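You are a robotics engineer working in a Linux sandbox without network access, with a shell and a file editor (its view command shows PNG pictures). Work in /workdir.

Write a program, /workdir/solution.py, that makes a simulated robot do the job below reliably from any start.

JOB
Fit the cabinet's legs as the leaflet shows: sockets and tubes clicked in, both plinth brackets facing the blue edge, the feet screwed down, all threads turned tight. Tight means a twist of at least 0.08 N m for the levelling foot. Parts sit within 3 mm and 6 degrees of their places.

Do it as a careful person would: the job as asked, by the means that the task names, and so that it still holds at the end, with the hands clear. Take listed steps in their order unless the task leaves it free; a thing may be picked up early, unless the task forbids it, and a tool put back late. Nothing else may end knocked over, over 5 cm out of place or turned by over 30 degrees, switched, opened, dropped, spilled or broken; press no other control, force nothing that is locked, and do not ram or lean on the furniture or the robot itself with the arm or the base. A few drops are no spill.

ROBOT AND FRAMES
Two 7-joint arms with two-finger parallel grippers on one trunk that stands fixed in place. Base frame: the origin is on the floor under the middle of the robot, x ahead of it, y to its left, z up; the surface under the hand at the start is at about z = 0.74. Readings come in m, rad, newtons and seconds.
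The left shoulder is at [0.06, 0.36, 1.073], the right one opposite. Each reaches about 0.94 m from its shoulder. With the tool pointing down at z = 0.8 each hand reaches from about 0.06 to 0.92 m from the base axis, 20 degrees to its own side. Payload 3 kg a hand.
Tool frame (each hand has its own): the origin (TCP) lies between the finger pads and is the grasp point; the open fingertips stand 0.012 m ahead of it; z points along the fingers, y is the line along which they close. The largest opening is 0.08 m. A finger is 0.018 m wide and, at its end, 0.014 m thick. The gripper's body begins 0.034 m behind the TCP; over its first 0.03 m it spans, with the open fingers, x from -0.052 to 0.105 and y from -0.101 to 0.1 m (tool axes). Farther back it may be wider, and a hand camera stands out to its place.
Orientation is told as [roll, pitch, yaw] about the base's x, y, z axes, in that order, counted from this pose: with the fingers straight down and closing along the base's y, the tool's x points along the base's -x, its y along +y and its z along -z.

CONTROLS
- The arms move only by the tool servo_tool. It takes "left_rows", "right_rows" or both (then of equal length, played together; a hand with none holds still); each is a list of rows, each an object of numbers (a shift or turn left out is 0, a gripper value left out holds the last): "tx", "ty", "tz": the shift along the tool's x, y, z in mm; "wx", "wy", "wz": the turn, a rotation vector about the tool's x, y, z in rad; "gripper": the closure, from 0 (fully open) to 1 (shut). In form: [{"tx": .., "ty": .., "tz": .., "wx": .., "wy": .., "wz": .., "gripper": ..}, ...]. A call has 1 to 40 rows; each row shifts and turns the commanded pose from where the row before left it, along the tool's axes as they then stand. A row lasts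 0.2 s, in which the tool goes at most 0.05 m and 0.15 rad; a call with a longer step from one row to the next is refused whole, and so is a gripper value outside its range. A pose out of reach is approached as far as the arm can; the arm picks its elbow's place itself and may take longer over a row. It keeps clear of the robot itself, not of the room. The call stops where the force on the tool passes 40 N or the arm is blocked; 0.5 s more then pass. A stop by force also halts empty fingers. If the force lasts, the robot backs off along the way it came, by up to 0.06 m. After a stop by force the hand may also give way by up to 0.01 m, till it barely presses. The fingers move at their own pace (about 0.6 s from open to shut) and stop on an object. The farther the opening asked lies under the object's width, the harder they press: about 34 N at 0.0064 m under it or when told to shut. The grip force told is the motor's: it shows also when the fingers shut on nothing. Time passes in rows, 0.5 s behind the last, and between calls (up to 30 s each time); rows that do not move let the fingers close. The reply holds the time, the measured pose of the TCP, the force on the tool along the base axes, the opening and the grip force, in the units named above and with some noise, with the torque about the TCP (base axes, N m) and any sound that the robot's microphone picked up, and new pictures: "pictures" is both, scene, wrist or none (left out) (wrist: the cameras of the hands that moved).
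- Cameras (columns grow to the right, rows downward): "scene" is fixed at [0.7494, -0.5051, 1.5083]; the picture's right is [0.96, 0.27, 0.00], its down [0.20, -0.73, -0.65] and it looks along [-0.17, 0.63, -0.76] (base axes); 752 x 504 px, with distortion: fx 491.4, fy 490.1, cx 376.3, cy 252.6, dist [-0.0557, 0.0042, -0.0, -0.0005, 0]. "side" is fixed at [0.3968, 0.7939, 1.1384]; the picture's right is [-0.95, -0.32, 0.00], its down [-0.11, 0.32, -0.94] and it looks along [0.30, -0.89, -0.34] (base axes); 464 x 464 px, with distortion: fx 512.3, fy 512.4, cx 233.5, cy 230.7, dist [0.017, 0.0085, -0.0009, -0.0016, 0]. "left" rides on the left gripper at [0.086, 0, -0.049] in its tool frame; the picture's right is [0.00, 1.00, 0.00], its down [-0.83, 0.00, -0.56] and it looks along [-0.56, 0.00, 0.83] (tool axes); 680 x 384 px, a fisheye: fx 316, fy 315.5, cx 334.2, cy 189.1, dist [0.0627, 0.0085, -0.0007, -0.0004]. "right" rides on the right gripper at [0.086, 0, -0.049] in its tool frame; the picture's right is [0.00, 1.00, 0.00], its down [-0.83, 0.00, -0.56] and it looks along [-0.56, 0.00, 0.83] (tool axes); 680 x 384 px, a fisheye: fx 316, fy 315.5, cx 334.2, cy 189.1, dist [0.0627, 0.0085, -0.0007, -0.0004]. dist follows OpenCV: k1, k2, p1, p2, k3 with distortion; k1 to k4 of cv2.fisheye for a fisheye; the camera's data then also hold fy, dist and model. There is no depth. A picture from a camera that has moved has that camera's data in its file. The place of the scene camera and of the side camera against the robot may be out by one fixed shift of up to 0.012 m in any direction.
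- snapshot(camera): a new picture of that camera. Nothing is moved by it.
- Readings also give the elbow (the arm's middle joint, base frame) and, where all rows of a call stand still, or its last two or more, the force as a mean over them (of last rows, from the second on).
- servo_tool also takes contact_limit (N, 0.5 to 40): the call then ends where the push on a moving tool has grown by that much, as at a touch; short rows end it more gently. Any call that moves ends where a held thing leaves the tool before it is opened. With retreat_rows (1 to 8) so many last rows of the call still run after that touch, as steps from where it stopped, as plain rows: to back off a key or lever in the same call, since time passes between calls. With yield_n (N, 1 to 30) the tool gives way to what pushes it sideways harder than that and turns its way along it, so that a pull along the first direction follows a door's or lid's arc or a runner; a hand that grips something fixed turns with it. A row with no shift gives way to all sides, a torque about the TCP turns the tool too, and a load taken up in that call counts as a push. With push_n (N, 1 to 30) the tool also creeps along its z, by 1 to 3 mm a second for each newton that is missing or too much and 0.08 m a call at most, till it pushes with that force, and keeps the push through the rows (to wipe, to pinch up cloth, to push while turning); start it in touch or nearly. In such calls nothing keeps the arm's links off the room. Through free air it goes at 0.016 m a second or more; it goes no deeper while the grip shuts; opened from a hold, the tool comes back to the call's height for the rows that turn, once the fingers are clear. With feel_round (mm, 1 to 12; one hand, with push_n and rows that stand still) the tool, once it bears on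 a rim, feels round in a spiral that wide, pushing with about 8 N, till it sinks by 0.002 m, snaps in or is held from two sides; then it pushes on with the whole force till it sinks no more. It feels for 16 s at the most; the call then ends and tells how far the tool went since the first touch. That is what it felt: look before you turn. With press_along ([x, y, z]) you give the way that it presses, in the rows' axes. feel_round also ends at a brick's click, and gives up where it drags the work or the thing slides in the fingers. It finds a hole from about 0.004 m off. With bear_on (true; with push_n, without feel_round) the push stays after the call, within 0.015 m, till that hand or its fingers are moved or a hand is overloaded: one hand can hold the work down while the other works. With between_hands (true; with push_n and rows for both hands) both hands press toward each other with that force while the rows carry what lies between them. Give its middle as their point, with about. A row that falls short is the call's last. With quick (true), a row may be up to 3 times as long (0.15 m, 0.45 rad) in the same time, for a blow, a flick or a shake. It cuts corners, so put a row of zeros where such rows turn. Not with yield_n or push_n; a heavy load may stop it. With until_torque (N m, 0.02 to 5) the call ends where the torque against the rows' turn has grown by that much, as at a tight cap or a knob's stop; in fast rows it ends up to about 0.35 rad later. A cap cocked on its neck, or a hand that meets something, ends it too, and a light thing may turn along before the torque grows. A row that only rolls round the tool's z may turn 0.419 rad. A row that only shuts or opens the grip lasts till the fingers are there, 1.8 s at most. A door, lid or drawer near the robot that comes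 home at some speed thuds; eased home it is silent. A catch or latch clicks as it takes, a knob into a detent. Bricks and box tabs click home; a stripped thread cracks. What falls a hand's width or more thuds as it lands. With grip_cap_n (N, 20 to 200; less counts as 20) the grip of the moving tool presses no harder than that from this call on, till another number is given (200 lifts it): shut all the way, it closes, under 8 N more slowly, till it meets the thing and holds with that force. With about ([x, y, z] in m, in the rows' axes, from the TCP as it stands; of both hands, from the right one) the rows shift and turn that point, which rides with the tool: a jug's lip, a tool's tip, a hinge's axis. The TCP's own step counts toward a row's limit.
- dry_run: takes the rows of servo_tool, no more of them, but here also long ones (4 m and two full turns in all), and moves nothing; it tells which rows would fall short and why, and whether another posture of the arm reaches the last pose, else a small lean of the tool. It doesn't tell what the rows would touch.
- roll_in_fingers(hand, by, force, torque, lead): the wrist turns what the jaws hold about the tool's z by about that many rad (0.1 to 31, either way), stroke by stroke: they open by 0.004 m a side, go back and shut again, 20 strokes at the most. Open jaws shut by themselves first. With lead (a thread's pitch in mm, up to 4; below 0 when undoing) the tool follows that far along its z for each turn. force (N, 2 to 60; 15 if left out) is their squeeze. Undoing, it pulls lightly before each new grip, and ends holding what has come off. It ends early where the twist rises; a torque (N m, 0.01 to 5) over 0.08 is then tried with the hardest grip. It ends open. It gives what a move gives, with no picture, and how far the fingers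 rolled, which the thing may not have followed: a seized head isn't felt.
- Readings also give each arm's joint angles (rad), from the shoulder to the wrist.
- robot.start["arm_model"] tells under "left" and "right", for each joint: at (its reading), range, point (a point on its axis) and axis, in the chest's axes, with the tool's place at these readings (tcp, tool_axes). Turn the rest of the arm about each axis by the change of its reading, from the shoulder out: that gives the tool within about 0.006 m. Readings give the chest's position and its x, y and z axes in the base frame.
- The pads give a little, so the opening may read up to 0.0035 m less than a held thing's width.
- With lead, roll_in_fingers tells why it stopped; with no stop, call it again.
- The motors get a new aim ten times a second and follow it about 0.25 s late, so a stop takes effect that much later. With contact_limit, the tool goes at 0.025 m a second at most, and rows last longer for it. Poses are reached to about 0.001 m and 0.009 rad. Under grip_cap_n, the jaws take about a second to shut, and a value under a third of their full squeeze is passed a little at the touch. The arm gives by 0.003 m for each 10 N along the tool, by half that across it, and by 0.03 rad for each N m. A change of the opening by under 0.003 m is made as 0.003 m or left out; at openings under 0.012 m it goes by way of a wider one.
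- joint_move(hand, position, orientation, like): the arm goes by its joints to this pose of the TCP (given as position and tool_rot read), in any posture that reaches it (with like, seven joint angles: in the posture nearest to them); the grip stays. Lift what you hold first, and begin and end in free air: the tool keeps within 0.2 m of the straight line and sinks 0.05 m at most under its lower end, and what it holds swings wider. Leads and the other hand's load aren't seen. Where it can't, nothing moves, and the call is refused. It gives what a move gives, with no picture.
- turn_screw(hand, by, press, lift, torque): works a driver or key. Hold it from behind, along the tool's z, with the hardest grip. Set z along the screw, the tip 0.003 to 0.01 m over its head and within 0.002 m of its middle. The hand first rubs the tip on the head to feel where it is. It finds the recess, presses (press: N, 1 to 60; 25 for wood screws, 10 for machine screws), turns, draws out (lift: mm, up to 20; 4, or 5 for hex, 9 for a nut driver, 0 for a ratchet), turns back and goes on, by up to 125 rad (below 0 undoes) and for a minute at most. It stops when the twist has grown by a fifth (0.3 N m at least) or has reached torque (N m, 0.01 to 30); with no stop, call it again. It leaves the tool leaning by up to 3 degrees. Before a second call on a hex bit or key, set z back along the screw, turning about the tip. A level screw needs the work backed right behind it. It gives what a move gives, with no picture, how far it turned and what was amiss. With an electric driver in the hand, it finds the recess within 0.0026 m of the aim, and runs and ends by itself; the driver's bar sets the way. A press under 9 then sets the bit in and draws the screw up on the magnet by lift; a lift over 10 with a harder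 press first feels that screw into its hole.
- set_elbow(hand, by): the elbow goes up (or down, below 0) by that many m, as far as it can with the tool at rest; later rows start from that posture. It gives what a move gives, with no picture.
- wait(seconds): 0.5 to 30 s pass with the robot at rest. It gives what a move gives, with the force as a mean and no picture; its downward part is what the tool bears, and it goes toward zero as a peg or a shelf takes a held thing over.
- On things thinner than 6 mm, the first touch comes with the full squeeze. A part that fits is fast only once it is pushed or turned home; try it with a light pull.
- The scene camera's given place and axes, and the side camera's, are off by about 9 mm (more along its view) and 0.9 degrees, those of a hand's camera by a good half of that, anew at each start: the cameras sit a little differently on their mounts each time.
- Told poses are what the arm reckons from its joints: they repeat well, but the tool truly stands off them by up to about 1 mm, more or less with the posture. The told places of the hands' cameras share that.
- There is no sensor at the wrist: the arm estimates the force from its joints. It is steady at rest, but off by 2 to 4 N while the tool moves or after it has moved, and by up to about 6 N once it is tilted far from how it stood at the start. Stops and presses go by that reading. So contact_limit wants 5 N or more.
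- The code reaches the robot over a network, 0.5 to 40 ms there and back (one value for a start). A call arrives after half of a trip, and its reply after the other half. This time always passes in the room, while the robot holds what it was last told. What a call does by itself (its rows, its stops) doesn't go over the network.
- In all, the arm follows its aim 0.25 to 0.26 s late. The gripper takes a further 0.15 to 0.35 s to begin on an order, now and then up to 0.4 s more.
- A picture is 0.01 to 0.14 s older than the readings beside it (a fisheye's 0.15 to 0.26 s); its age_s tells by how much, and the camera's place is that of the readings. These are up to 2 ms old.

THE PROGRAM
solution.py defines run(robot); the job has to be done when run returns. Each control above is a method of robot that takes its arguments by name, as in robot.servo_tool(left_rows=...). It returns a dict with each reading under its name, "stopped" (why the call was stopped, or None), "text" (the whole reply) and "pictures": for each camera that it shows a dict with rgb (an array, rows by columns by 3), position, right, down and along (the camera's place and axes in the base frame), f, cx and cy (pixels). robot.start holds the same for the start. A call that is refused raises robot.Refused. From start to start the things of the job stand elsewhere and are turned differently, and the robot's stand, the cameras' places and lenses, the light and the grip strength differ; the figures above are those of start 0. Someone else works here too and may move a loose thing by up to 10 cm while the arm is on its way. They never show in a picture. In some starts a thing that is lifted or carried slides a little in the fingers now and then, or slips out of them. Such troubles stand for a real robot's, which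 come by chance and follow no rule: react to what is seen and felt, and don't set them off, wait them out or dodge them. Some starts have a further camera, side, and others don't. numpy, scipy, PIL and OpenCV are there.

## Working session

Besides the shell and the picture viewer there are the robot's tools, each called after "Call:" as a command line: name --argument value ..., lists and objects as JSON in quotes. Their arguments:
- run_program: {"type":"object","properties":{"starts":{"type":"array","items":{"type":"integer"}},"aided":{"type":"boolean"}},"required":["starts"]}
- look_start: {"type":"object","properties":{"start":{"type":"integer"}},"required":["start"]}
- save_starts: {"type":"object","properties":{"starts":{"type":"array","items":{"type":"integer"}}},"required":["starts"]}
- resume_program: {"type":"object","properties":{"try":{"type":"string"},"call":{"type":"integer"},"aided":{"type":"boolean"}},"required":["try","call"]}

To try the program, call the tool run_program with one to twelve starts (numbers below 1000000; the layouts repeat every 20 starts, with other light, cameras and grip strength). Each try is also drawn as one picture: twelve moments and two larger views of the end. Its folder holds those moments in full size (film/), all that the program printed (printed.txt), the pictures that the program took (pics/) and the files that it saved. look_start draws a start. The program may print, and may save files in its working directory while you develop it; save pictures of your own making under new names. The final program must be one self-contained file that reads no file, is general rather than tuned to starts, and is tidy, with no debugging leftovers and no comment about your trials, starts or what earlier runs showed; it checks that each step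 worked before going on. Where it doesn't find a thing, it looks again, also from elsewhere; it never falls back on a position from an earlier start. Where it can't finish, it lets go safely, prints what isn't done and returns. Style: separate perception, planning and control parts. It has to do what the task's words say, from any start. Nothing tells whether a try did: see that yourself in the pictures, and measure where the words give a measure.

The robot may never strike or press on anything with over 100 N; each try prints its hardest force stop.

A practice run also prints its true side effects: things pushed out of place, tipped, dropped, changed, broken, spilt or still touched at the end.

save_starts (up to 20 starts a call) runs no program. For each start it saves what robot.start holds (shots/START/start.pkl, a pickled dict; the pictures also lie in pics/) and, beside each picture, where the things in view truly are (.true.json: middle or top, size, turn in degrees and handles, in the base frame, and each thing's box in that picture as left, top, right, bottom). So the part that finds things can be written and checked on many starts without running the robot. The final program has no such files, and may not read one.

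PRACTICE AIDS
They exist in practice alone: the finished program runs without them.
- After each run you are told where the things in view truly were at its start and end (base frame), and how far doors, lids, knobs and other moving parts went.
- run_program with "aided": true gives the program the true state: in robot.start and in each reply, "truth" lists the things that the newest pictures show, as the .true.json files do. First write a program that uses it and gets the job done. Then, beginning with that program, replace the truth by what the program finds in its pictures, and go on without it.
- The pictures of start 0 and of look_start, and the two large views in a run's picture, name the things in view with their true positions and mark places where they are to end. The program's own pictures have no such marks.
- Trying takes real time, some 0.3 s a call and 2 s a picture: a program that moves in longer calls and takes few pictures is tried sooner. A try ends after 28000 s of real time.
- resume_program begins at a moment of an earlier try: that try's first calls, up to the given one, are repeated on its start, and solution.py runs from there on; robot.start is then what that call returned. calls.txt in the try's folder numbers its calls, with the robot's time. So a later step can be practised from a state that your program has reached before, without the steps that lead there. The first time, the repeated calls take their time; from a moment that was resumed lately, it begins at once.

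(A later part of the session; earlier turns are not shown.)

Call:
run_program --starts '[1,2,3,4,5,6,7,9]' --aided true

```text
start 1: the program ran to its end; ended at 1073 s after 294 calls; force stops 0; side effects: none; picture: runs/015_start1/film.png
truly, at the start (base frame, m): plinth bracket middle [0.788, 0.308, 0.77], turned -90.0 degrees; plinth bracket middle [0.788, -0.208, 0.77], turned -90.0 degrees; leg socket middle [0.54, 0.263, 0.783], turned -90.0 degrees; leg socket middle [0.63, 0.263, 0.783], turned -90.0 degrees; leg socket middle [0.54, 0.353, 0.783], turned -90.0 degrees; leg socket middle [0.63, 0.353, 0.783], turned -90.0 degrees; leg tube middle [0.715, 0.263, 0.808], turned -90.0 degrees; leg tube middle [0.715, 0.353, 0.808], turned -90.0 degrees; leg tube middle [0.715, -0.163, 0.808], turned -90.0 degrees; leg tube middle [0.715, -0.253, 0.808], turned -90.0 degrees; levelling foot middle [0.54, -0.163, 0.796], turned -90.0 degrees; levelling foot middle [0.63, -0.163, 0.796], turned -90.0 degrees; levelling foot middle [0.54, -0.253, 0.796], turned -90.0 degrees; levelling foot middle [0.63, -0.253, 0.796], turned -90.0 degrees; cabinet floor panel middle [0.665, 0.05, 0.767], turned -90.0 degrees; cabinet legs board middle [0.66, 0.05, 0.76], turned -90.0 degrees
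truly, at the end (base frame, m): plinth bracket middle [0.573, 0.15, 0.823], turned -90.0 degrees; plinth bracket middle [0.572, -0.05, 0.823], turned -91.0 degrees; leg socket middle [0.754, -0.05, 0.787], turned -85.0 degrees; leg socket middle [0.574, -0.05, 0.788], turned -139.0 degrees; leg socket middle [0.575, 0.15, 0.788], turned -90.0 degrees; leg socket middle [0.755, 0.15, 0.788], turned -107.0 degrees; leg tube middle [0.755, 0.15, 0.831], turned -91.0 degrees; leg tube middle [0.575, 0.15, 0.831], turned -90.0 degrees; leg tube middle [0.754, -0.05, 0.831], turned -86.0 degrees; leg tube middle [0.574, -0.05, 0.831], turned -75.0 degrees; levelling foot middle [0.755, 0.15, 0.885], turned -76.0 degrees; levelling foot middle [0.754, -0.05, 0.885], turned -101.0 degrees; levelling foot middle [0.574, -0.05, 0.885], turned -90.0 degrees; levelling foot middle [0.575, 0.15, 0.885], turned -79.0 degrees
1 setbacks; All four legs are fitted.

start 2: the program ran to its end; ended at 704 s after 228 calls; force stops 0; side effects: none; picture: runs/015_start2/film.png
truly, at the start (base frame, m): plinth bracket middle [0.788, 0.308, 0.77], turned -90.0 degrees; plinth bracket middle [0.788, -0.208, 0.77], turned -90.0 degrees; leg socket middle [0.54, 0.263, 0.783], turned -90.0 degrees; leg socket middle [0.63, 0.263, 0.783], turned -90.0 degrees; leg socket middle [0.54, 0.353, 0.783], turned -90.0 degrees; leg socket middle [0.63, 0.353, 0.783], turned -90.0 degrees; leg tube middle [0.715, 0.263, 0.808], turned -90.0 degrees; leg tube middle [0.715, 0.353, 0.808], turned -90.0 degrees; leg tube middle [0.715, -0.163, 0.808], turned -90.0 degrees; leg tube middle [0.715, -0.253, 0.808], turned -90.0 degrees; levelling foot middle [0.54, -0.163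, 0.796], turned -90.0 degrees; levelling foot middle [0.63, -0.163, 0.796], turned -90.0 degrees; levelling foot middle [0.54, -0.253, 0.796], turned -90.0 degrees; levelling foot middle [0.63, -0.253, 0.796], turned -90.0 degrees; cabinet floor panel middle [0.665, 0.05, 0.767], turned -90.0 degrees; cabinet legs board middle [0.66, 0.05, 0.76], turned -90.0 degrees
truly, at the end (base frame, m): plinth bracket middle [0.796, 0.312, 0.77], turned -73.0 degrees; plinth bracket middle [0.797, -0.213, 0.77], turned -103.0 degrees; leg socket middle [0.754, -0.051, 0.788], turned -84.0 degrees; leg socket middle [0.574, -0.05, 0.788], turned -147.0 degrees; leg socket middle [0.576, 0.15, 0.788], turned -98.0 degrees; leg socket middle [0.756, 0.149, 0.788], turned -108.0 degrees; leg tube middle [0.775, 0.254, 0.774], turned 21.0 degrees; leg tube middle [0.756, 0.149, 0.831], turned -85.0 degrees; leg tube middle [0.764, -0.187, 0.774], turned 167.0 degrees; leg tube middle [0.754, -0.051, 0.831], turned -80.0 degrees; levelling foot middle [0.756, 0.149, 0.885], turned -81.0 degrees; levelling foot middle [0.754, -0.051, 0.885], turned -88.0 degrees; levelling foot middle [0.54, -0.253, 0.796], turned -90.0 degrees; levelling foot middle [0.63, -0.253, 0.796], turned -90.0 degrees
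3 setbacks; Not done: tube on leg 1, bracket on leg 1, foot on leg 1, tube on leg 2, bracket on leg 2, foot on leg 2

start 3: the program ran to its end; ended at 891 s after 266 calls; force stops 1, the hardest at 40 N; side effects: none; picture: runs/015_start3/film.png
truly, at the start (base frame, m): plinth bracket middle [0.788, 0.308, 0.77], turned -90.0 degrees; plinth bracket middle [0.788, -0.208, 0.77], turned -90.0 degrees; leg socket middle [0.54, 0.263, 0.783], turned -90.0 degrees; leg socket middle [0.63, 0.263, 0.783], turned -90.0 degrees; leg socket middle [0.54, 0.353, 0.783], turned -90.0 degrees; leg socket middle [0.63, 0.353, 0.783], turned -90.0 degrees; leg tube middle [0.715, 0.263, 0.808], turned -90.0 degrees; leg tube middle [0.715, 0.353, 0.808], turned -90.0 degrees; leg tube middle [0.715, -0.163, 0.808], turned -90.0 degrees; leg tube middle [0.715, -0.253, 0.808], turned -90.0 degrees; levelling foot middle [0.54, -0.163, 0.796], turned -90.0 degrees; levelling foot middle [0.63, -0.163, 0.796], turned -90.0 degrees; levelling foot middle [0.54, -0.253, 0.796], turned -90.0 degrees; levelling foot middle [0.63, -0.253, 0.796], turned -90.0 degrees; cabinet floor panel middle [0.665, 0.05, 0.767], turned -90.0 degrees; cabinet legs board middle [0.66, 0.05, 0.76], turned -90.0 degrees
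truly, at the end (base frame, m): plinth bracket middle [0.797, 0.312, 0.77], turned -74.0 degrees; plinth bracket middle [0.572, -0.049, 0.823], turned -90.0 degrees; leg socket middle [0.754, -0.051, 0.788], turned -107.0 degrees; leg socket middle [0.574, -0.05, 0.788], turned -149.0 degrees; leg socket middle [0.575, 0.15, 0.787], turned -96.0 degrees; leg socket middle [0.755, 0.149, 0.788], turned -100.0 degrees; leg tube middle [0.772, 0.249, 0.783], turned 5.0 degrees; leg tube middle [0.755, 0.15, 0.831], turned -100.0 degrees; leg tube middle [0.754, -0.051, 0.831], turned -82.0 degrees; leg tube middle [0.574, -0.05, 0.831], turned -85.0 degrees; levelling foot middle [0.755, 0.149, 0.885], turned -76.0 degrees; levelling foot middle [0.754, -0.051, 0.885], turned -90.0 degrees; levelling foot middle [0.574, -0.05, 0.885], turned -80.0 degrees; levelling foot middle [0.63, -0.253, 0.796], turned -90.0 degrees
2 setbacks; Not done: tube on leg 2, bracket on leg 2, foot on leg 2

start 4: the program ran to its end; ended at 974 s after 297 calls; force stops 0; side effects: none; picture: runs/015_start4/film.png
truly, at the start (base frame, m): plinth bracket middle [0.788, 0.308, 0.77], turned -90.0 degrees; plinth bracket middle [0.788, -0.208, 0.77], turned -90.0 degrees; leg socket middle [0.54, 0.263, 0.783], turned -90.0 degrees; leg socket middle [0.63, 0.263, 0.783], turned -90.0 degrees; leg socket middle [0.54, 0.353, 0.783], turned -90.0 degrees; leg socket middle [0.63, 0.353, 0.783], turned -90.0 degrees; leg tube middle [0.715, 0.263, 0.808], turned -90.0 degrees; leg tube middle [0.715, 0.353, 0.808], turned -90.0 degrees; leg tube middle [0.715, -0.163, 0.808], turned -90.0 degrees; leg tube middle [0.715, -0.253, 0.808], turned -90.0 degrees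; levelling foot middle [0.54, -0.163, 0.796], turned -90.0 degrees; levelling foot middle [0.63, -0.163, 0.796], turned -90.0 degrees; levelling foot middle [0.54, -0.253, 0.796], turned -90.0 degrees; levelling foot middle [0.63, -0.253, 0.796], turned -90.0 degrees; cabinet floor panel middle [0.665, 0.05, 0.767], turned -90.0 degrees; cabinet legs board middle [0.66, 0.05, 0.76], turned -90.0 degrees
truly, at the end (base frame, m): plinth bracket middle [0.573, -0.05, 0.823], turned -91.0 degrees; plinth bracket middle [0.691, -0.151, 0.778], turned -94.0 degrees; leg socket middle [0.754, -0.051, 0.788], turned -104.0 degrees; leg socket middle [0.574, -0.05, 0.788], turned -152.0 degrees; leg socket middle [0.576, 0.15, 0.787], turned -94.0 degrees; leg socket middle [0.756, 0.149, 0.787], turned -114.0 degrees; leg tube middle [0.756, 0.149, 0.831], turned -96.0 degrees; leg tube middle [0.629, 0.239, 0.79], turned -24.0 degrees; leg tube middle [0.754, -0.051, 0.831], turned -82.0 degrees; leg tube middle [0.574, -0.05, 0.831], turned -86.0 degrees; levelling foot middle [0.756, 0.149, 0.885], turned -73.0 degrees; levelling foot middle [0.574, -0.05, 0.885], turned -72.0 degrees; levelling foot middle [0.54, -0.253, 0.796], turned -90.0 degrees; levelling foot middle [0.754, -0.051, 0.885], turned -86.0 degrees
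3 setbacks; Not done: tube on leg 2, bracket on leg 2, foot on leg 2

start 5: the program ran to its end; ended at 1048 s after 319 calls; force stops 0; side effects: none; picture: runs/015_start5/film.png
truly, at the start (base frame, m): plinth bracket middle [0.788, 0.308, 0.77], turned -90.0 degrees; plinth bracket middle [0.788, -0.208, 0.77], turned -90.0 degrees; leg socket middle [0.54, 0.263, 0.783], turned -90.0 degrees; leg socket middle [0.63, 0.263, 0.783], turned -90.0 degrees; leg socket middle [0.54, 0.353, 0.783], turned -90.0 degrees; leg socket middle [0.63, 0.353, 0.783], turned -90.0 degrees; leg tube middle [0.715, 0.263, 0.808], turned -90.0 degrees; leg tube middle [0.715, 0.353, 0.808], turned -90.0 degrees; leg tube middle [0.715, -0.163, 0.808], turned -90.0 degrees; leg tube middle [0.715, -0.253, 0.808], turned -90.0 degrees; levelling foot middle [0.54, -0.163, 0.796], turned -90.0 degrees; levelling foot middle [0.63, -0.163, 0.796], turned -90.0 degrees; levelling foot middle [0.54, -0.253, 0.796], turned -90.0 degrees; levelling foot middle [0.63, -0.253, 0.796], turned -90.0 degrees; cabinet floor panel middle [0.665, 0.05, 0.767], turned -90.0 degrees; cabinet legs board middle [0.66, 0.05, 0.76], turned -90.0 degrees
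truly, at the end (base frame, m): plinth bracket middle [0.572, -0.049, 0.823], turned -91.0 degrees; plinth bracket middle [0.784, -0.207, 0.78], turned -83.0 degrees; leg socket middle [0.754, -0.051, 0.788], turned -101.0 degrees; leg socket middle [0.574, -0.05, 0.788], turned -154.0 degrees; leg socket middle [0.576, 0.15, 0.788], turned -94.0 degrees; leg socket middle [0.756, 0.149, 0.788], turned -113.0 degrees; leg tube middle [0.756, 0.149, 0.831], turned -92.0 degrees; leg tube middle [0.671, 0.112, 0.792], turned 176.0 degrees; leg tube middle [0.754, -0.051, 0.831], turned -86.0 degrees; leg tube middle [0.574, -0.05, 0.831], turned -86.0 degrees; levelling foot middle [0.756, 0.149, 0.885], turned -83.0 degrees; levelling foot middle [0.754, -0.051, 0.885], turned -99.0 degrees; levelling foot middle [0.574, -0.05, 0.885], turned -84.0 degrees; levelling foot middle [0.63, -0.253, 0.796], turned -90.0 degrees
4 setbacks; Not done: tube on leg 2, bracket on leg 2, foot on leg 2

start 6: the program ran to its end; ended at 1149 s after 330 calls; force stops 1, the hardest at 40 N; side effects: none; picture: runs/015_start6/film.png
truly, at the start (base frame, m): plinth bracket middle [0.788, 0.308, 0.77], turned -90.0 degrees; plinth bracket middle [0.788, -0.208, 0.77], turned -90.0 degrees; leg socket middle [0.54, 0.263, 0.783], turned -90.0 degrees; leg socket middle [0.63, 0.263, 0.783], turned -90.0 degrees; leg socket middle [0.54, 0.353, 0.783], turned -90.0 degrees; leg socket middle [0.63, 0.353, 0.783], turned -90.0 degrees; leg tube middle [0.715, 0.263, 0.808], turned -90.0 degrees; leg tube middle [0.715, 0.353, 0.808], turned -90.0 degrees; leg tube middle [0.715, -0.163, 0.808], turned -90.0 degrees; leg tube middle [0.715, -0.253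, 0.808], turned -90.0 degrees; levelling foot middle [0.54, -0.163, 0.796], turned -90.0 degrees; levelling foot middle [0.63, -0.163, 0.796], turned -90.0 degrees; levelling foot middle [0.54, -0.253, 0.796], turned -90.0 degrees; levelling foot middle [0.63, -0.253, 0.796], turned -90.0 degrees; cabinet floor panel middle [0.665, 0.05, 0.767], turned -90.0 degrees; cabinet legs board middle [0.66, 0.05, 0.76], turned -90.0 degrees
truly, at the end (base frame, m): plinth bracket middle [0.573, 0.15, 0.823], turned -90.0 degrees; plinth bracket middle [0.573, -0.048, 0.823], turned -103.0 degrees; leg socket middle [0.754, -0.05, 0.788], turned -103.0 degrees; leg socket middle [0.574, -0.049, 0.788], turned -138.0 degrees; leg socket middle [0.575, 0.151, 0.788], turned -93.0 degrees; leg socket middle [0.755, 0.15, 0.788], turned -95.0 degrees; leg tube middle [0.755, 0.15, 0.831], turned -95.0 degrees; leg tube middle [0.575, 0.151, 0.831], turned -89.0 degrees; leg tube middle [0.754, -0.05, 0.831], turned -83.0 degrees; leg tube middle [0.574, -0.049, 0.831], turned -86.0 degrees; levelling foot middle [0.755, 0.15, 0.885], turned -83.0 degrees; levelling foot middle [0.754, -0.05, 0.885], turned -63.0 degrees; levelling foot middle [0.574, -0.049, 0.885], turned -73.0 degrees; levelling foot middle [0.575, 0.151, 0.885], turned -77.0 degrees
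3 setbacks; All four legs are fitted.

start 7: the program ran to its end; ended at 1187 s after 332 calls; force stops 1, the hardest at 40 N; side effects: none; picture: runs/015_start7/film.png
truly, at the start (base frame, m): plinth bracket middle [0.788, 0.308, 0.77], turned -90.0 degrees; plinth bracket middle [0.788, -0.208, 0.77], turned -90.0 degrees; leg socket middle [0.54, 0.263, 0.783], turned -90.0 degrees; leg socket middle [0.63, 0.263, 0.783], turned -90.0 degrees; leg socket middle [0.54, 0.353, 0.783], turned -90.0 degrees; leg socket middle [0.63, 0.353, 0.783], turned -90.0 degrees; leg tube middle [0.715, 0.263, 0.808], turned -90.0 degrees; leg tube middle [0.715, 0.353, 0.808], turned -90.0 degrees; leg tube middle [0.715, -0.163, 0.808], turned -90.0 degrees; leg tube middle [0.715, -0.253, 0.808], turned -90.0 degrees; levelling foot middle [0.54, -0.163, 0.796], turned -90.0 degrees; levelling foot middle [0.63, -0.163, 0.796], turned -90.0 degrees; levelling foot middle [0.54, -0.253, 0.796], turned -90.0 degrees; levelling foot middle [0.63, -0.253, 0.796], turned -90.0 degrees; cabinet floor panel middle [0.665, 0.05, 0.767], turned -90.0 degrees; cabinet legs board middle [0.66, 0.05, 0.76], turned -90.0 degrees
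truly, at the end (base frame, m): plinth bracket middle [0.572, 0.151, 0.823], turned -90.0 degrees; plinth bracket middle [0.572, -0.049, 0.823], turned -91.0 degrees; leg socket middle [0.754, -0.05, 0.788], turned -97.0 degrees; leg socket middle [0.574, -0.05, 0.788], turned -149.0 degrees; leg socket middle [0.575, 0.15, 0.788], turned -97.0 degrees; leg socket middle [0.755, 0.15, 0.788], turned -95.0 degrees; leg tube middle [0.755, 0.15, 0.831], turned -93.0 degrees; leg tube middle [0.575, 0.15, 0.831], turned -95.0 degrees; leg tube middle [0.754, -0.05, 0.831], turned -86.0 degrees; leg tube middle [0.574, -0.05, 0.831], turned -90.0 degrees; levelling foot middle [0.755, 0.15, 0.885], turned -81.0 degrees; levelling foot middle [0.574, -0.05, 0.885], turned -79.0 degrees; levelling foot middle [0.575, 0.15, 0.885], turned -84.0 degrees; levelling foot middle [0.754, -0.05, 0.885], turned -90.0 degrees
3 setbacks; All four legs are fitted.

start 9: the program ran to its end; ended at 1001 s after 345 calls; force stops 0; side effects: none; picture: runs/015_start9/film.png
truly, at the start (base frame, m): plinth bracket middle [0.788, 0.308, 0.77], turned -90.0 degrees; plinth bracket middle [0.788, -0.208, 0.77], turned -90.0 degrees; leg socket middle [0.54, 0.263, 0.783], turned -90.0 degrees; leg socket middle [0.63, 0.263, 0.783], turned -90.0 degrees; leg socket middle [0.54, 0.353, 0.783], turned -90.0 degrees; leg socket middle [0.63, 0.353, 0.783], turned -90.0 degrees; leg tube middle [0.715, 0.263, 0.808], turned -90.0 degrees; leg tube middle [0.715, 0.353, 0.808], turned -90.0 degrees; leg tube middle [0.715, -0.163, 0.808], turned -90.0 degrees; leg tube middle [0.715, -0.253, 0.808], turned -90.0 degrees; levelling foot middle [0.54, -0.163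, 0.796], turned -90.0 degrees; levelling foot middle [0.63, -0.163, 0.796], turned -90.0 degrees; levelling foot middle [0.54, -0.253, 0.796], turned -90.0 degrees; levelling foot middle [0.63, -0.253, 0.796], turned -90.0 degrees
truly, at the end (base frame, m): plinth bracket middle [0.788, 0.308, 0.77], turned -90.0 degrees; plinth bracket middle [0.573, -0.05, 0.823], turned -94.0 degrees; leg socket middle [0.575, -0.05, 0.787], turned -138.0 degrees; leg socket middle [0.755, 0.15, 0.788], turned -103.0 degrees; leg socket middle [0.575, 0.15, 0.788], turned -95.0 degrees; leg socket middle [0.63, 0.353, 0.783], turned -90.0 degrees; leg tube middle [0.755, 0.15, 0.831], turned -94.0 degrees; leg tube middle [0.715, 0.353, 0.808], turned -93.0 degrees; leg tube middle [0.575, -0.05, 0.831], turned -96.0 degrees; leg tube middle [0.575, 0.15, 0.831], turned -85.0 degrees; levelling foot middle [0.755, 0.15, 0.885], turned -63.0 degrees; levelling foot middle [0.63, -0.163, 0.796], turned -90.0 degrees; levelling foot middle [0.575, -0.05, 0.885], turned -80.0 degrees; levelling foot middle [0.63, -0.253, 0.796], turned -90.0 degrees
12 setbacks; Not done: bracket on leg 2, foot on leg 2, socket on leg 3, tube on leg 3, foot on leg 3
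```

```bash
cd /workdir; cat > dev/story.sh <<'E'
#!/bin/bash
# story.sh run starts...
r=$1; shift
for s in "$@"; do echo "--- $s"; awk '/== fit socket|FAULT drop|^>>/{on=1} on' runs/${r}_start$s/log.txt | grep -E "^>>|^## (FAULT drop|truth)|  plan .*None|  plan sett|found|False|plan .*lean [1-9]|Trace|Error" | cut -c1-${W:-170}; done
E
chmod +x dev/story.sh; dev/story.sh 015 1 2 3 4 5 6 7 9
```

```text
--- 1
## FAULT drop socket 2
## truth [([0.755, -0.05, 0.788], 0, -85.0), ([0.575, -0.05, 0.787], 0, -139.0), ([0.54, 0.353, 0.783], 0, -90.0), ([0.631, 0.353, 0.783], 0, -90.0)]
>> socket on leg 4: the part slipped out of the fingers
     found socket [630.5 353.  759.6] tilt 0 true-fit [ 0.5  0.  -0.1] tilt 0 yaw -90.0
>> All four legs are fitted.
--- 2
## FAULT drop tube 4
## truth [([0.715, 0.263, 0.808], 0, -90.0), ([0.715, 0.353, 0.808], 0, -90.0), ([0.752, -0.185, 0.774], 90, 167.0), ([0.715, -0.253, 0.808], 0, -90.0)]
>> tube on leg 3: the part slipped out of the fingers
     found bracket [ 797.7 -214.8  757.6] tilt 0 true-fit [-1.7  1.8  0.4] tilt 0 yaw -103.0
     found tube [ 742.4 -235.5  773. ] tilt 89 true-fit [-0.4  1.6  0.4] tilt 90 yaw 167.0
## FAULT drop tube 4
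## truth [([0.715, 0.263, 0.808], 0, -90.0), ([0.715, 0.353, 0.808], 0, -90.0), ([0.763, -0.187, 0.774], 90, 167.0), ([0.681, -0.179, 0.808], 0, -83.0)]
>> tube on leg 3: the part slipped out of the fingers
     found tube [ 680.7 -180.   757.3] tilt 0 true-fit [0.3 1.  0.7] tilt 0 yaw -83.0
     found tube [ 774.1 -140.   774.6] tilt 91 true-fit [-0.4  1.8 -0.1] tilt 90 yaw 167.0
## FAULT drop tube 6
## truth [([0.734, 0.23, 0.79], 93, 162.0), ([0.715, 0.353, 0.808], 0, -90.0), ([0.764, -0.187, 0.774], 90, 167.0), ([0.755, -0.05, 0.831], 0, -80.0)]
>> tube on leg 4: the part slipped out of the fingers
     found tube [747.9 180.  792.8] tilt 93 true-fit [-0.3  2.  -0.2] tilt 93 yaw 162.0
  plan fitting_plans 0.2s None
  plan setting_down_plans 0.1s None
== fit tube leg 1 False calls 186 t 422.7
  plan fitting_plans 0.2s None
  plan setting_down_plans 0.2s None
== fit tube leg 2 False calls 186 t 422.7
>> Not done: tube on leg 1, bracket on leg 1, foot on leg 1, tube on leg 2, bracket on leg 2, foot on leg 2
--- 3
## FAULT drop tube 2
## truth [([0.715, 0.263, 0.808], 0, -90.0), ([0.715, 0.353, 0.808], 0, -90.0), ([0.715, -0.163, 0.808], 0, -89.0), ([0.715, -0.253, 0.808], 0, -90.0)]
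>> tube on leg 3: the part slipped out of the fingers
     found tube [ 715.5 -164.3  758. ] tilt 0 true-fit [-0.5  1.3  0. ] tilt 0 yaw -89.0
## FAULT drop tube 5
## truth [([0.729, 0.232, 0.79], 93, -172.0), ([0.715, 0.353, 0.808], 0, -90.0), ([0.755, -0.05, 0.831], 0, -82.0), ([0.715, -0.253, 0.808], 0, -90.0)]
>> tube on leg 4: the part slipped out of the fingers
     found tube [988.3 100.3 959.8] tilt 0 true-fit [-233.3 -150.3 -178.8] tilt 0 yaw -82.0
  plan fitting_plans 0.0s None
  plan setting_down_plans 0.0s None
== fit tube leg 2 False calls 185 t 430.8
>> Not done: tube on leg 2, bracket on leg 2, foot on leg 2
--- 4
## FAULT drop tube 8
## truth [([0.755, 0.15, 0.831], 0, -96.0), ([0.629, 0.24, 0.79], 92, -24.0), ([0.755, -0.05, 0.831], 0, -82.0), ([0.575, -0.05, 0.831], 0, -86.0)]
>> tube on leg 2: the part slipped out of the fingers
     found tube [651.9 283.9 787.3] tilt 88 true-fit [0.2 0.4 1. ] tilt 92 yaw -24.0
  plan fitting_plans 0.1s None
  plan setting_down_plans 0.1s None
== fit tube leg 2 False calls 178 t 396.8
## FAULT drop bracket 7
## truth [([0.788, 0.308, 0.77], 0, -90.0), ([0.691, -0.151, 0.778], 23, -93.0)]
>> bracket on leg 1: the part slipped out of the fingers
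     found bracket [ 698.2 -152.3  767.8] tilt 25 true-fit [-2.2  0.9 -0.7] tilt 23 yaw -93.0
## FAULT drop bracket 9
## truth [([0.691, 0.148, 0.788], 0, -91.0), ([0.691, -0.151, 0.778], 23, -93.0)]
>> bracket on leg 1: the part slipped out of the fingers
     found bracket [692.4 148.3 775.6] tilt 0 true-fit [-1.4 -0.3  0.4] tilt 0 yaw -91.0
>> Not done: tube on leg 2, bracket on leg 2, foot on leg 2
--- 5
## FAULT drop socket 4
## truth [([0.755, -0.051, 0.787], 0, -102.0), ([0.621, 0.225, 0.786], 4, -104.0), ([0.54, 0.353, 0.783], 0, -90.0), ([0.63, 0.353, 0.783], 0, -90.0)]
>> socket on leg 1: the part slipped out of the fingers
     found socket [621.4 223.8 761.7] tilt 0 true-fit [-0.4  1.2  0.8] tilt 4 yaw -104.0
## FAULT drop tube 0
## truth [([0.755, 0.149, 0.831], 0, -92.0), ([0.715, 0.353, 0.808], 0, -90.0), ([0.755, -0.051, 0.831], 0, -86.0), ([0.715, -0.253, 0.808], 0, -93.0)]
>> tube on leg 1: the part slipped out of the fingers
     found tube [ 715.7 -254.5  757.8] tilt 0 true-fit [-0.7  1.5  0.2] tilt 0 yaw -93.0
## FAULT drop tube 11
## truth [([0.755, 0.15, 0.831], 0, -92.0), ([0.575, 0.139, 0.853], 14, -117.0), ([0.755, -0.05, 0.831], 0, -86.0), ([0.575, -0.05, 0.831], 0, -85.0)]
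>> tube on leg 2: the part slipped out of the fingers
     found tube [574.1 120.9 922.5] tilt 166 true-fit [  0.2   6.3 -21. ] tilt 14 yaw -117.0
  plan fitting_plans 0.1s None
  plan setting_down_plans 4.3s ('left', array([574.1, 120.9, 922.5]), 'tilt 166 lean 46 skew 120 w 32')
     found tube [667.7  61.  792.5] tilt 91 true-fit [-0.9  1.1  0. ] tilt 90 yaw 177.0
  plan fitting_plans 0.1s None
  plan setting_down_plans 0.1s None
== fit tube leg 2 False calls 224 t 522.1
>> bracket on leg 1: the part slipped out of the fingers
     found bracket [ 796.5 -206.6  783.1] tilt 91 true-fit [-0.6  1.  -2.9] tilt 90 yaw -83.0
>> Not done: tube on leg 2, bracket on leg 2, foot on leg 2
--- 6
## FAULT drop socket 7
## truth [([0.755, -0.05, 0.788], 0, -103.0), ([0.575, -0.05, 0.788], 1, -138.0), ([0.57, 0.183, 0.799], 0, -91.0), ([0.755, 0.151, 0.788], 0, -95.0)]
>> socket on leg 2: the part slipped out of the fingers
     found socket [569.9 181.3 775.2] tilt 0 true-fit [0.1 1.7 0.3] tilt 0 yaw -91.0
## FAULT drop tube 2
## truth [([0.755, 0.15, 0.831], 0, -95.0), ([0.715, 0.353, 0.808], 0, -89.0), ([0.755, -0.05, 0.831], 0, -82.0), ([0.575, -0.05, 0.831], 0, -86.0)]
>> tube on leg 2: the part slipped out of the fingers
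     found tube [714.7 351.2 757.5] tilt 0 true-fit [0.3 1.8 0.5] tilt 0 yaw -89.0
## FAULT drop foot 4
## truth [([0.755, 0.15, 0.885], 0, -83.0), ([0.755, -0.05, 0.885], 0, -63.0), ([0.54, -0.253, 0.796], 0, -74.0), ([0.63, -0.253, 0.796], 0, -90.0)]
>> foot on leg 1: the part slipped out of the fingers
     found foot [ 538.9 -253.6  758.1] tilt 0 true-fit [ 1.1  0.6 -0.1] tilt 0 yaw -74.0
>> All four legs are fitted.
--- 7
## FAULT drop socket 8
## truth [([0.678, 0.061, 0.799], 0, -94.0), ([0.63, 0.263, 0.783], 0, -90.0), ([0.54, 0.353, 0.783], 0, -90.0), ([0.63, 0.353, 0.783], 0, -90.0)]
>> socket on leg 3: the part slipped out of the fingers
     found socket [678.3  61.2 774.6] tilt 0 true-fit [-0.3 -0.2  0.9] tilt 0 yaw -94.0
## FAULT drop socket 8
## truth [([0.755, -0.05, 0.787], 0, -97.0), ([0.586, 0.009, 0.799], 0, -133.0), ([0.54, 0.353, 0.783], 0, -90.0), ([0.63, 0.353, 0.783], 0, -90.0)]
>> socket on leg 1: the part slipped out of the fingers
     found socket [586.1   9.1 774.8] tilt 0 true-fit [-0.1 -0.1  0.7] tilt 0 yaw -133.0
## FAULT drop tube 0
## truth [([0.715, 0.263, 0.808], 0, -90.0), ([0.715, 0.353, 0.808], 0, -90.0), ([0.715, -0.162, 0.808], 0, -91.0), ([0.715, -0.253, 0.808], 0, -90.0)]
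>> tube on leg 3: the part slipped out of the fingers
     found tube [ 715.1 -162.7  756.5] tilt 0 true-fit [-0.1  0.7  1.5] tilt 0 yaw -91.0
>> All four legs are fitted.
--- 9
## FAULT drop socket 2
## truth [([0.54, 0.264, 0.783], 0, -91.0), ([0.63, 0.263, 0.783], 0, -90.0), ([0.54, 0.353, 0.783], 0, -90.0), ([0.63, 0.353, 0.783], 0, -90.0)]
>> socket on leg 3: the part slipped out of the fingers
     found socket [539.5 264.6 760.5] tilt 0 true-fit [ 0.5 -0.6 -1. ] tilt 0 yaw -91.0
>> socket on leg 3: the right arm fell short of its goal
>> socket on leg 3: the right arm fell short of its goal
>> socket on leg 3: the right arm fell short of its goal
>> socket on leg 3: the right arm fell short of its goal
>> socket on leg 3: the right arm fell short of its goal
>> socket on leg 3: the right arm fell short of its goal
>> socket on leg 3: the right arm fell short of its goal
>> socket on leg 3: the right arm fell short of its goal
>> socket on leg 3: the right arm fell short of its goal
== fit socket leg 3 False calls 150 t 369.4
## FAULT drop tube 1
## truth [([0.755, 0.151, 0.831], 0, -94.0), ([0.715, 0.353, 0.808], 0, -91.0), ([0.575, -0.05, 0.831], 0, -96.0), ([0.715, -0.253, 0.808], 0, -90.0)]
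>> tube on leg 2: the part slipped out of the fingers
     found tube [714.2 353.4 758.3] tilt 0 true-fit [ 0.8 -0.4 -0.3] tilt 0 yaw -91.0
## FAULT drop tube 3
## truth [([0.755, 0.151, 0.831], 0, -94.0), ([0.724, 0.347, 0.81], 13, -93.0), ([0.575, -0.05, 0.831], 0, -96.0), ([0.715, -0.253, 0.808], 0, -90.0)]
>> tube on leg 2: the part slipped out of the fingers
     found tube [713.6 354.7 761.5] tilt 13 true-fit [ 1.4 -1.  -0.2] tilt 13 yaw -93.0
  plan fitting_plans 0.1s None
  plan setting_down_plans 0.0s None
== fit bracket leg 2 False calls 302 t 701.1
>> Not done: bracket on leg 2, foot on leg 2, socket on leg 3, tube on leg 3, foot on leg 3
```

```bash
cd /workdir; ls; wc -l src/* dev/*.py; cat build.sh; cat src/1_models.py
```

```text
__pycache__
build.sh
dev
pics
runs
shots
solution.py
src
start0
   274 src/1_models.py
   252 src/2_perception.py
   141 src/3_search.py
   269 src/4_planning.py
   192 src/5_control.py
   382 src/6_job.py
    71 dev/ba1.py
    53 dev/base.py
    37 dev/cam.py
    82 dev/debug.py
     4 dev/ed.py
    30 dev/faults.py
    54 dev/lib.py
    16 dev/mont.py
  1501 dev/prog.py
    10 dev/summ.py
    11 dev/t1.py
    29 dev/t10.py
    17 dev/t11.py
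     9 dev/t12.py
    15 dev/t2.py
    15 dev/t3.py
    12 dev/t4.py
    16 dev/t5.py
    42 dev/t6.py
    20 dev/t7.py
    11 dev/t8.py
    35 dev/t9.py
  3600 total
#!/bin/bash
# build.sh [extra files]: assemble solution.py from src/
cd /workdir; cat src/[1-9]_*.py "$@" > solution.py; python3 -m py_compile solution.py && wc -l solution.py
"""Fits four legs (socket, tube, plinth bracket, levelling foot) to a cabinet's floor panel.

Sections: models, perception, planning, control, the job. Lengths are in m, angles in rad.
"""
from dataclasses import dataclass, field
from functools import cached_property, lru_cache
from itertools import combinations, islice, product

import cv2
import numpy as np
from scipy import ndimage
from scipy.optimize import least_squares
from scipy.spatial.transform import Rotation

# ======================================================================================
# Models: poses, solids, the parts and the hand
# ======================================================================================

X, Y, Z = np.eye(3)
DOWN = np.diag([-1.0, 1.0, -1.0])  # tool axes with the fingers straight down


class Setback(Exception):
    """A step did not go as planned; look again and try anew."""


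def turn(vector):
    return Rotation.from_rotvec(vector).as_matrix()


def unit(v):
    return v / (np.linalg.norm(v, axis=-1, keepdims=True) + 1e-12)


def wrap(angle):
    return (angle + np.pi) % (2 * np.pi) - np.pi


def heading(v):
    return np.arctan2(v[1], v[0])


def apart(a, b):
    """Horizontal distance of two points."""
    return float(np.hypot(a[0] - b[0], a[1] - b[1]))


def swing(a, b):
    """The least rotation that takes direction a to direction b."""
    axis = np.cross(a, b)
    return turn(unit(axis) * np.arctan2(np.linalg.norm(axis), a @ b))


@dataclass(frozen=True, eq=False)
class Pose:
    p: np.ndarray
    R: np.ndarray = field(default_factory=lambda: np.eye(3))

    def __call__(self, points):
        return points @ self.R.T + self.p

    def __matmul__(self, other):
        return Pose(self(other.p), self.R @ other.R)

    def local(self, points):
        return (points - self.p) @ self.R

    def inverse(self):
        return Pose(-self.p @ self.R, self.R.T)

    def shifted(self, by):
        return Pose(self.p + by, self.R)

    def turned(self, rotation, about):
        return Pose(about + rotation @ (self.p - about), rotation @ self.R)

    @property
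    def axis(self):
        return self.R[:, 2]

    @property
    def tilt(self):
        return float(np.arccos(np.clip(self.R[2, 2], -1, 1)))


def slab_span(origin, rays, low, high):
    """Ray lengths at which rays enter and leave the space between two planes."""
    rays = np.where(np.abs(rays) < 1e-9, 1e-9, rays)
    a, b = (low - origin) / rays, (high - origin) / rays
    return np.minimum(a, b), np.maximum(a, b)


def pipe_span(origin, rays, radius):
    """Ray lengths at which rays enter and leave an endless cylinder about z."""
    a = (rays[:, :2] ** 2).sum(1) + 1e-12
    b = rays[:, :2] @ origin[:2] / a
    square = b * b - (origin[:2] @ origin[:2] - radius ** 2) / a
    root = np.where(square > 0, np.sqrt(np.abs(square)), -np.inf)
    return -b - root, -b + root


@dataclass(frozen=True)
class Drum:
    """A cylinder about z, hollow if it has a bore."""
    low: float
    high: float
    radius: float
    bore: float = 0.0

    def cast(self, origin, rays):
        slab, pipe = slab_span(origin[2], rays[:, 2], self.low, self.high), pipe_span(origin, rays, self.radius)
        enter, leave = np.maximum(slab[0], pipe[0]), np.minimum(slab[1], pipe[1])
        if self.bore:
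            hollow = pipe_span(origin, rays, self.bore)
            enter = np.where((hollow[0] < enter) & (enter < hollow[1]), hollow[1], enter)
        return np.where((enter <= leave) & (enter > 0), enter, np.inf)

    def distance(self, points):
        r = np.hypot(points[..., 0], points[..., 1])
        out = np.maximum(r - self.radius, self.bore - r) if self.bore else r - self.radius
        along = np.maximum(self.low - points[..., 2], points[..., 2] - self.high)
        return np.hypot(np.maximum(out, 0), np.maximum(along, 0)) + np.minimum(np.maximum(out, along), 0)

    def _round(self, radius, step):
        angles = np.linspace(0, 2 * np.pi, max(8, int(2 * np.pi * radius / step)), endpoint=False)
        return np.stack([np.cos(angles), np.sin(angles), 0 * angles], 1)

    def edges(self, eye, step):
        """Points and tangents of the rims and of the side lines as seen from the eye."""
        for radius, z in product({self.radius, self.bore} - {0.0}, {self.low, self.high}):
            out = self._round(radius, min(step, radius / 5))
            yield radius * out + z * Z, np.cross(Z, out)
        heights = np.arange(self.low + step / 2, self.high, step)[:, None]
        spread = np.arccos(min(1.0, self.radius / (np.hypot(*eye[:2]) + 1e-9)))
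        for angle in heading(eye) + np.array([-spread, spread]):
            yield self.radius * turn(angle * Z)[:, 0] + heights * Z, np.tile(Z, (len(heights), 1))

    def corners(self):
        return np.array(list(product(*[(-self.radius, self.radius)] * 2, (self.low, self.high))))

    def skin(self, step):
        heights = np.linspace(self.low, self.high, 2 + int((self.high - self.low) / step))
        return np.vstack([self.radius * self._round(self.radius, step) + z * Z for z in heights])


class Box:
    def __init__(self, x, y, z):
        self.low, self.high = np.sort([x, y, z], axis=1).T

    def cast(self, origin, rays):
        enter, leave = slab_span(origin, rays, self.low, self.high)
        enter, leave = enter.max(1), leave.min(1)
        return np.where((enter <= leave) & (enter > 0), enter, np.inf)

    def distance(self, points):
        out = np.maximum(self.low - points, points - self.high)
        return np.linalg.norm(np.maximum(out, 0), axis=-1) + np.minimum(out.max(-1), 0)

    def edges(self, eye, step):
        for k in range(3):
            marks = np.arange(step / 2, self.high[k] - self.low[k], step)[:, None]
            for corner in self.corners():
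                if corner[k] == self.low[k]:
                    yield corner + marks * np.eye(3)[k], np.tile(np.eye(3)[k], (len(marks), 1))

    def corners(self):
        return np.array(list(product(*zip(self.low, self.high))))

    def skin(self, step):
        grid = np.array(list(product(*[np.linspace(a, b, 2 + int((b - a) / step))
                                       for a, b in zip(self.low, self.high)])))
        return grid[self.distance(grid) > -1e-6]


@dataclass(frozen=True)
class Hold:
    """A place to grip a part, in its own frame."""
    point: tuple
    width: float
    depth: float = 0.003   # how far ahead of the TCP that point lies
    rolls: tuple = ()      # the turns about the part's axis that suit; any if none are given


@dataclass(frozen=True, eq=False)
class Shape:
    """A kind of thing. Its origin is the middle of its lower end as fitted, z its axis."""
    name: str
    solids: tuple
    length: float = 0.0
    seat: float = 0.0      # height of the origin over the panel when fitted
    mouth: float = 0.0     # height over the panel of the rim that it has to pass
    entry: float = 0.0     # how far past that rim it is led before it may be let go
    holds: tuple = ()      # the usual one first
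    rests: tuple = ()      # tilts at which it may be let go on a flat top
    pale: bool = False     # light grey, else dark grey
    round: bool = True

    def cast(self, origin, rays):
        return np.min([solid.cast(origin, rays) for solid in self.solids], axis=0)

    def distance(self, points):
        return np.min([solid.distance(points) for solid in self.solids], axis=0)

    @cached_property
    def skin(self):
        return np.vstack([solid.skin(0.008) for solid in self.solids])

    @cached_property
    def corners(self):
        return np.vstack([solid.corners() for solid in self.solids])


HOLE = Shape("hole", (Drum(-0.0001, 0.0, 0.0075),))
SOCKET = Shape("socket", (Drum(0.0, 0.012, 0.007), Drum(0.012, 0.017, 0.029), Drum(0.017, 0.047, 0.020, 0.0162)),
               length=0.047, seat=-0.012, mouth=0.0, entry=0.003, rests=(0.5, 0.8, 1.86, 2.1),
               holds=(Hold((0, 0, 0.032), 0.040), Hold((0, 0, 0.0145), 0.058)))
TUBE = Shape("tube", (Drum(0.0, 0.100, 0.016, 0.0113),),
             length=0.100, seat=0.005, mouth=0.035, entry=0.007, rests=(0.0, np.pi / 2),
             holds=(Hold((0, 0, 0.076), 0.032), Hold((0, 0, 0.050), 0.032)))
BRACKET = Shape("bracket", (Drum(0.0, 0.016, 0.0204, 0.0165), Box((0.0195, 0.0244), (-0.022, 0.022), (0.0, 0.024))),
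                length=0.024, seat=0.035, mouth=0.105, entry=0.010, rests=(0.0, 0.3, 0.6, np.pi / 2, 1.85),
                holds=(Hold((0, 0, 0.010), 0.041, 0.010, (0, np.pi)),
                       Hold((0.002, 0, 0.010), 0.045, 0.008, (-np.pi / 2, np.pi / 2)),
                       Hold((0.022, 0, 0.015), 0.044, 0.007, (0, np.pi))), pale=True, round=False)
FOOT = Shape("foot", (Drum(0.002, 0.035, 0.0106), Drum(0.035, 0.0635, 0.0161), Drum(0.0635, 0.074, 0.0281),
                      Drum(0.074, 0.076, 0.0268)),
             length=0.076, seat=0.0712, mouth=0.105, entry=0.010, rests=(1.31, 1.6, 1.85),
             holds=(Hold((0, 0, 0.069), 0.056, 0.001), Hold((0, 0, 0.046), 0.032)))
KIT = {SOCKET: 4, TUBE: 4, BRACKET: 2, FOOT: 4}  # in the leaflet's order

# The panel's origin is the middle of its top; its x axis points to the blue edge.
PANEL_HALF = np.array([0.14, 0.15])
HOLES = np.array([[x, y, 0.0] for x in (0.09, -0.09) for y in (0.10, -0.10)])
PANEL_THICKNESS = 0.018
TABLE_TOP = 0.74
THREAD_PITCH_MM = 4.0
THREAD_LENGTH = 0.012

WIDEST = 0.08
PALM = (Box((-0.033, 0.033), (-0.103, 0.103), (-0.11, -0.034)),
        Box((-0.055, 0.0), (-0.02, 0.02), (-0.085, -0.041)),
        Box((0.0, 0.108), (-0.018, 0.018), (-0.10, -0.045)),
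        Box((-0.05, 0.05), (-0.10, 0.10), (-0.16, -0.11)),
        Box((-0.05, 0.05), (-0.05, 0.05), (-0.27, -0.16)))


def fingers(gap):
    """The fingers' boxes in the tool frame at this opening."""
    steps = ((0.0, 0.014, -0.004, 0.012), (0.005, 0.022, -0.016, -0.004), (0.010, 0.027, -0.034, -0.016))
    return tuple(Box((-0.010, 0.010), (side * (gap / 2 + inner), side * (gap / 2 + outer)), (back, front))
                 for side in (-1, 1) for inner, outer, back, front in steps)


@dataclass(eq=False)
class Part:
    shape: Shape
    pose: Pose

    @property
    def middle(self):
        return self.pose(self.shape.length / 2 * Z)

    @property
    def points(self):
        return self.pose(self.shape.skin)

    def cast(self, eye, rays):
        return self.shape.cast(self.pose.local(eye), rays @ self.pose.R)

    def distance(self, points):
        return self.shape.distance(self.pose.local(points))

    def at(self, pose):
        return Part(self.shape, pose)
```

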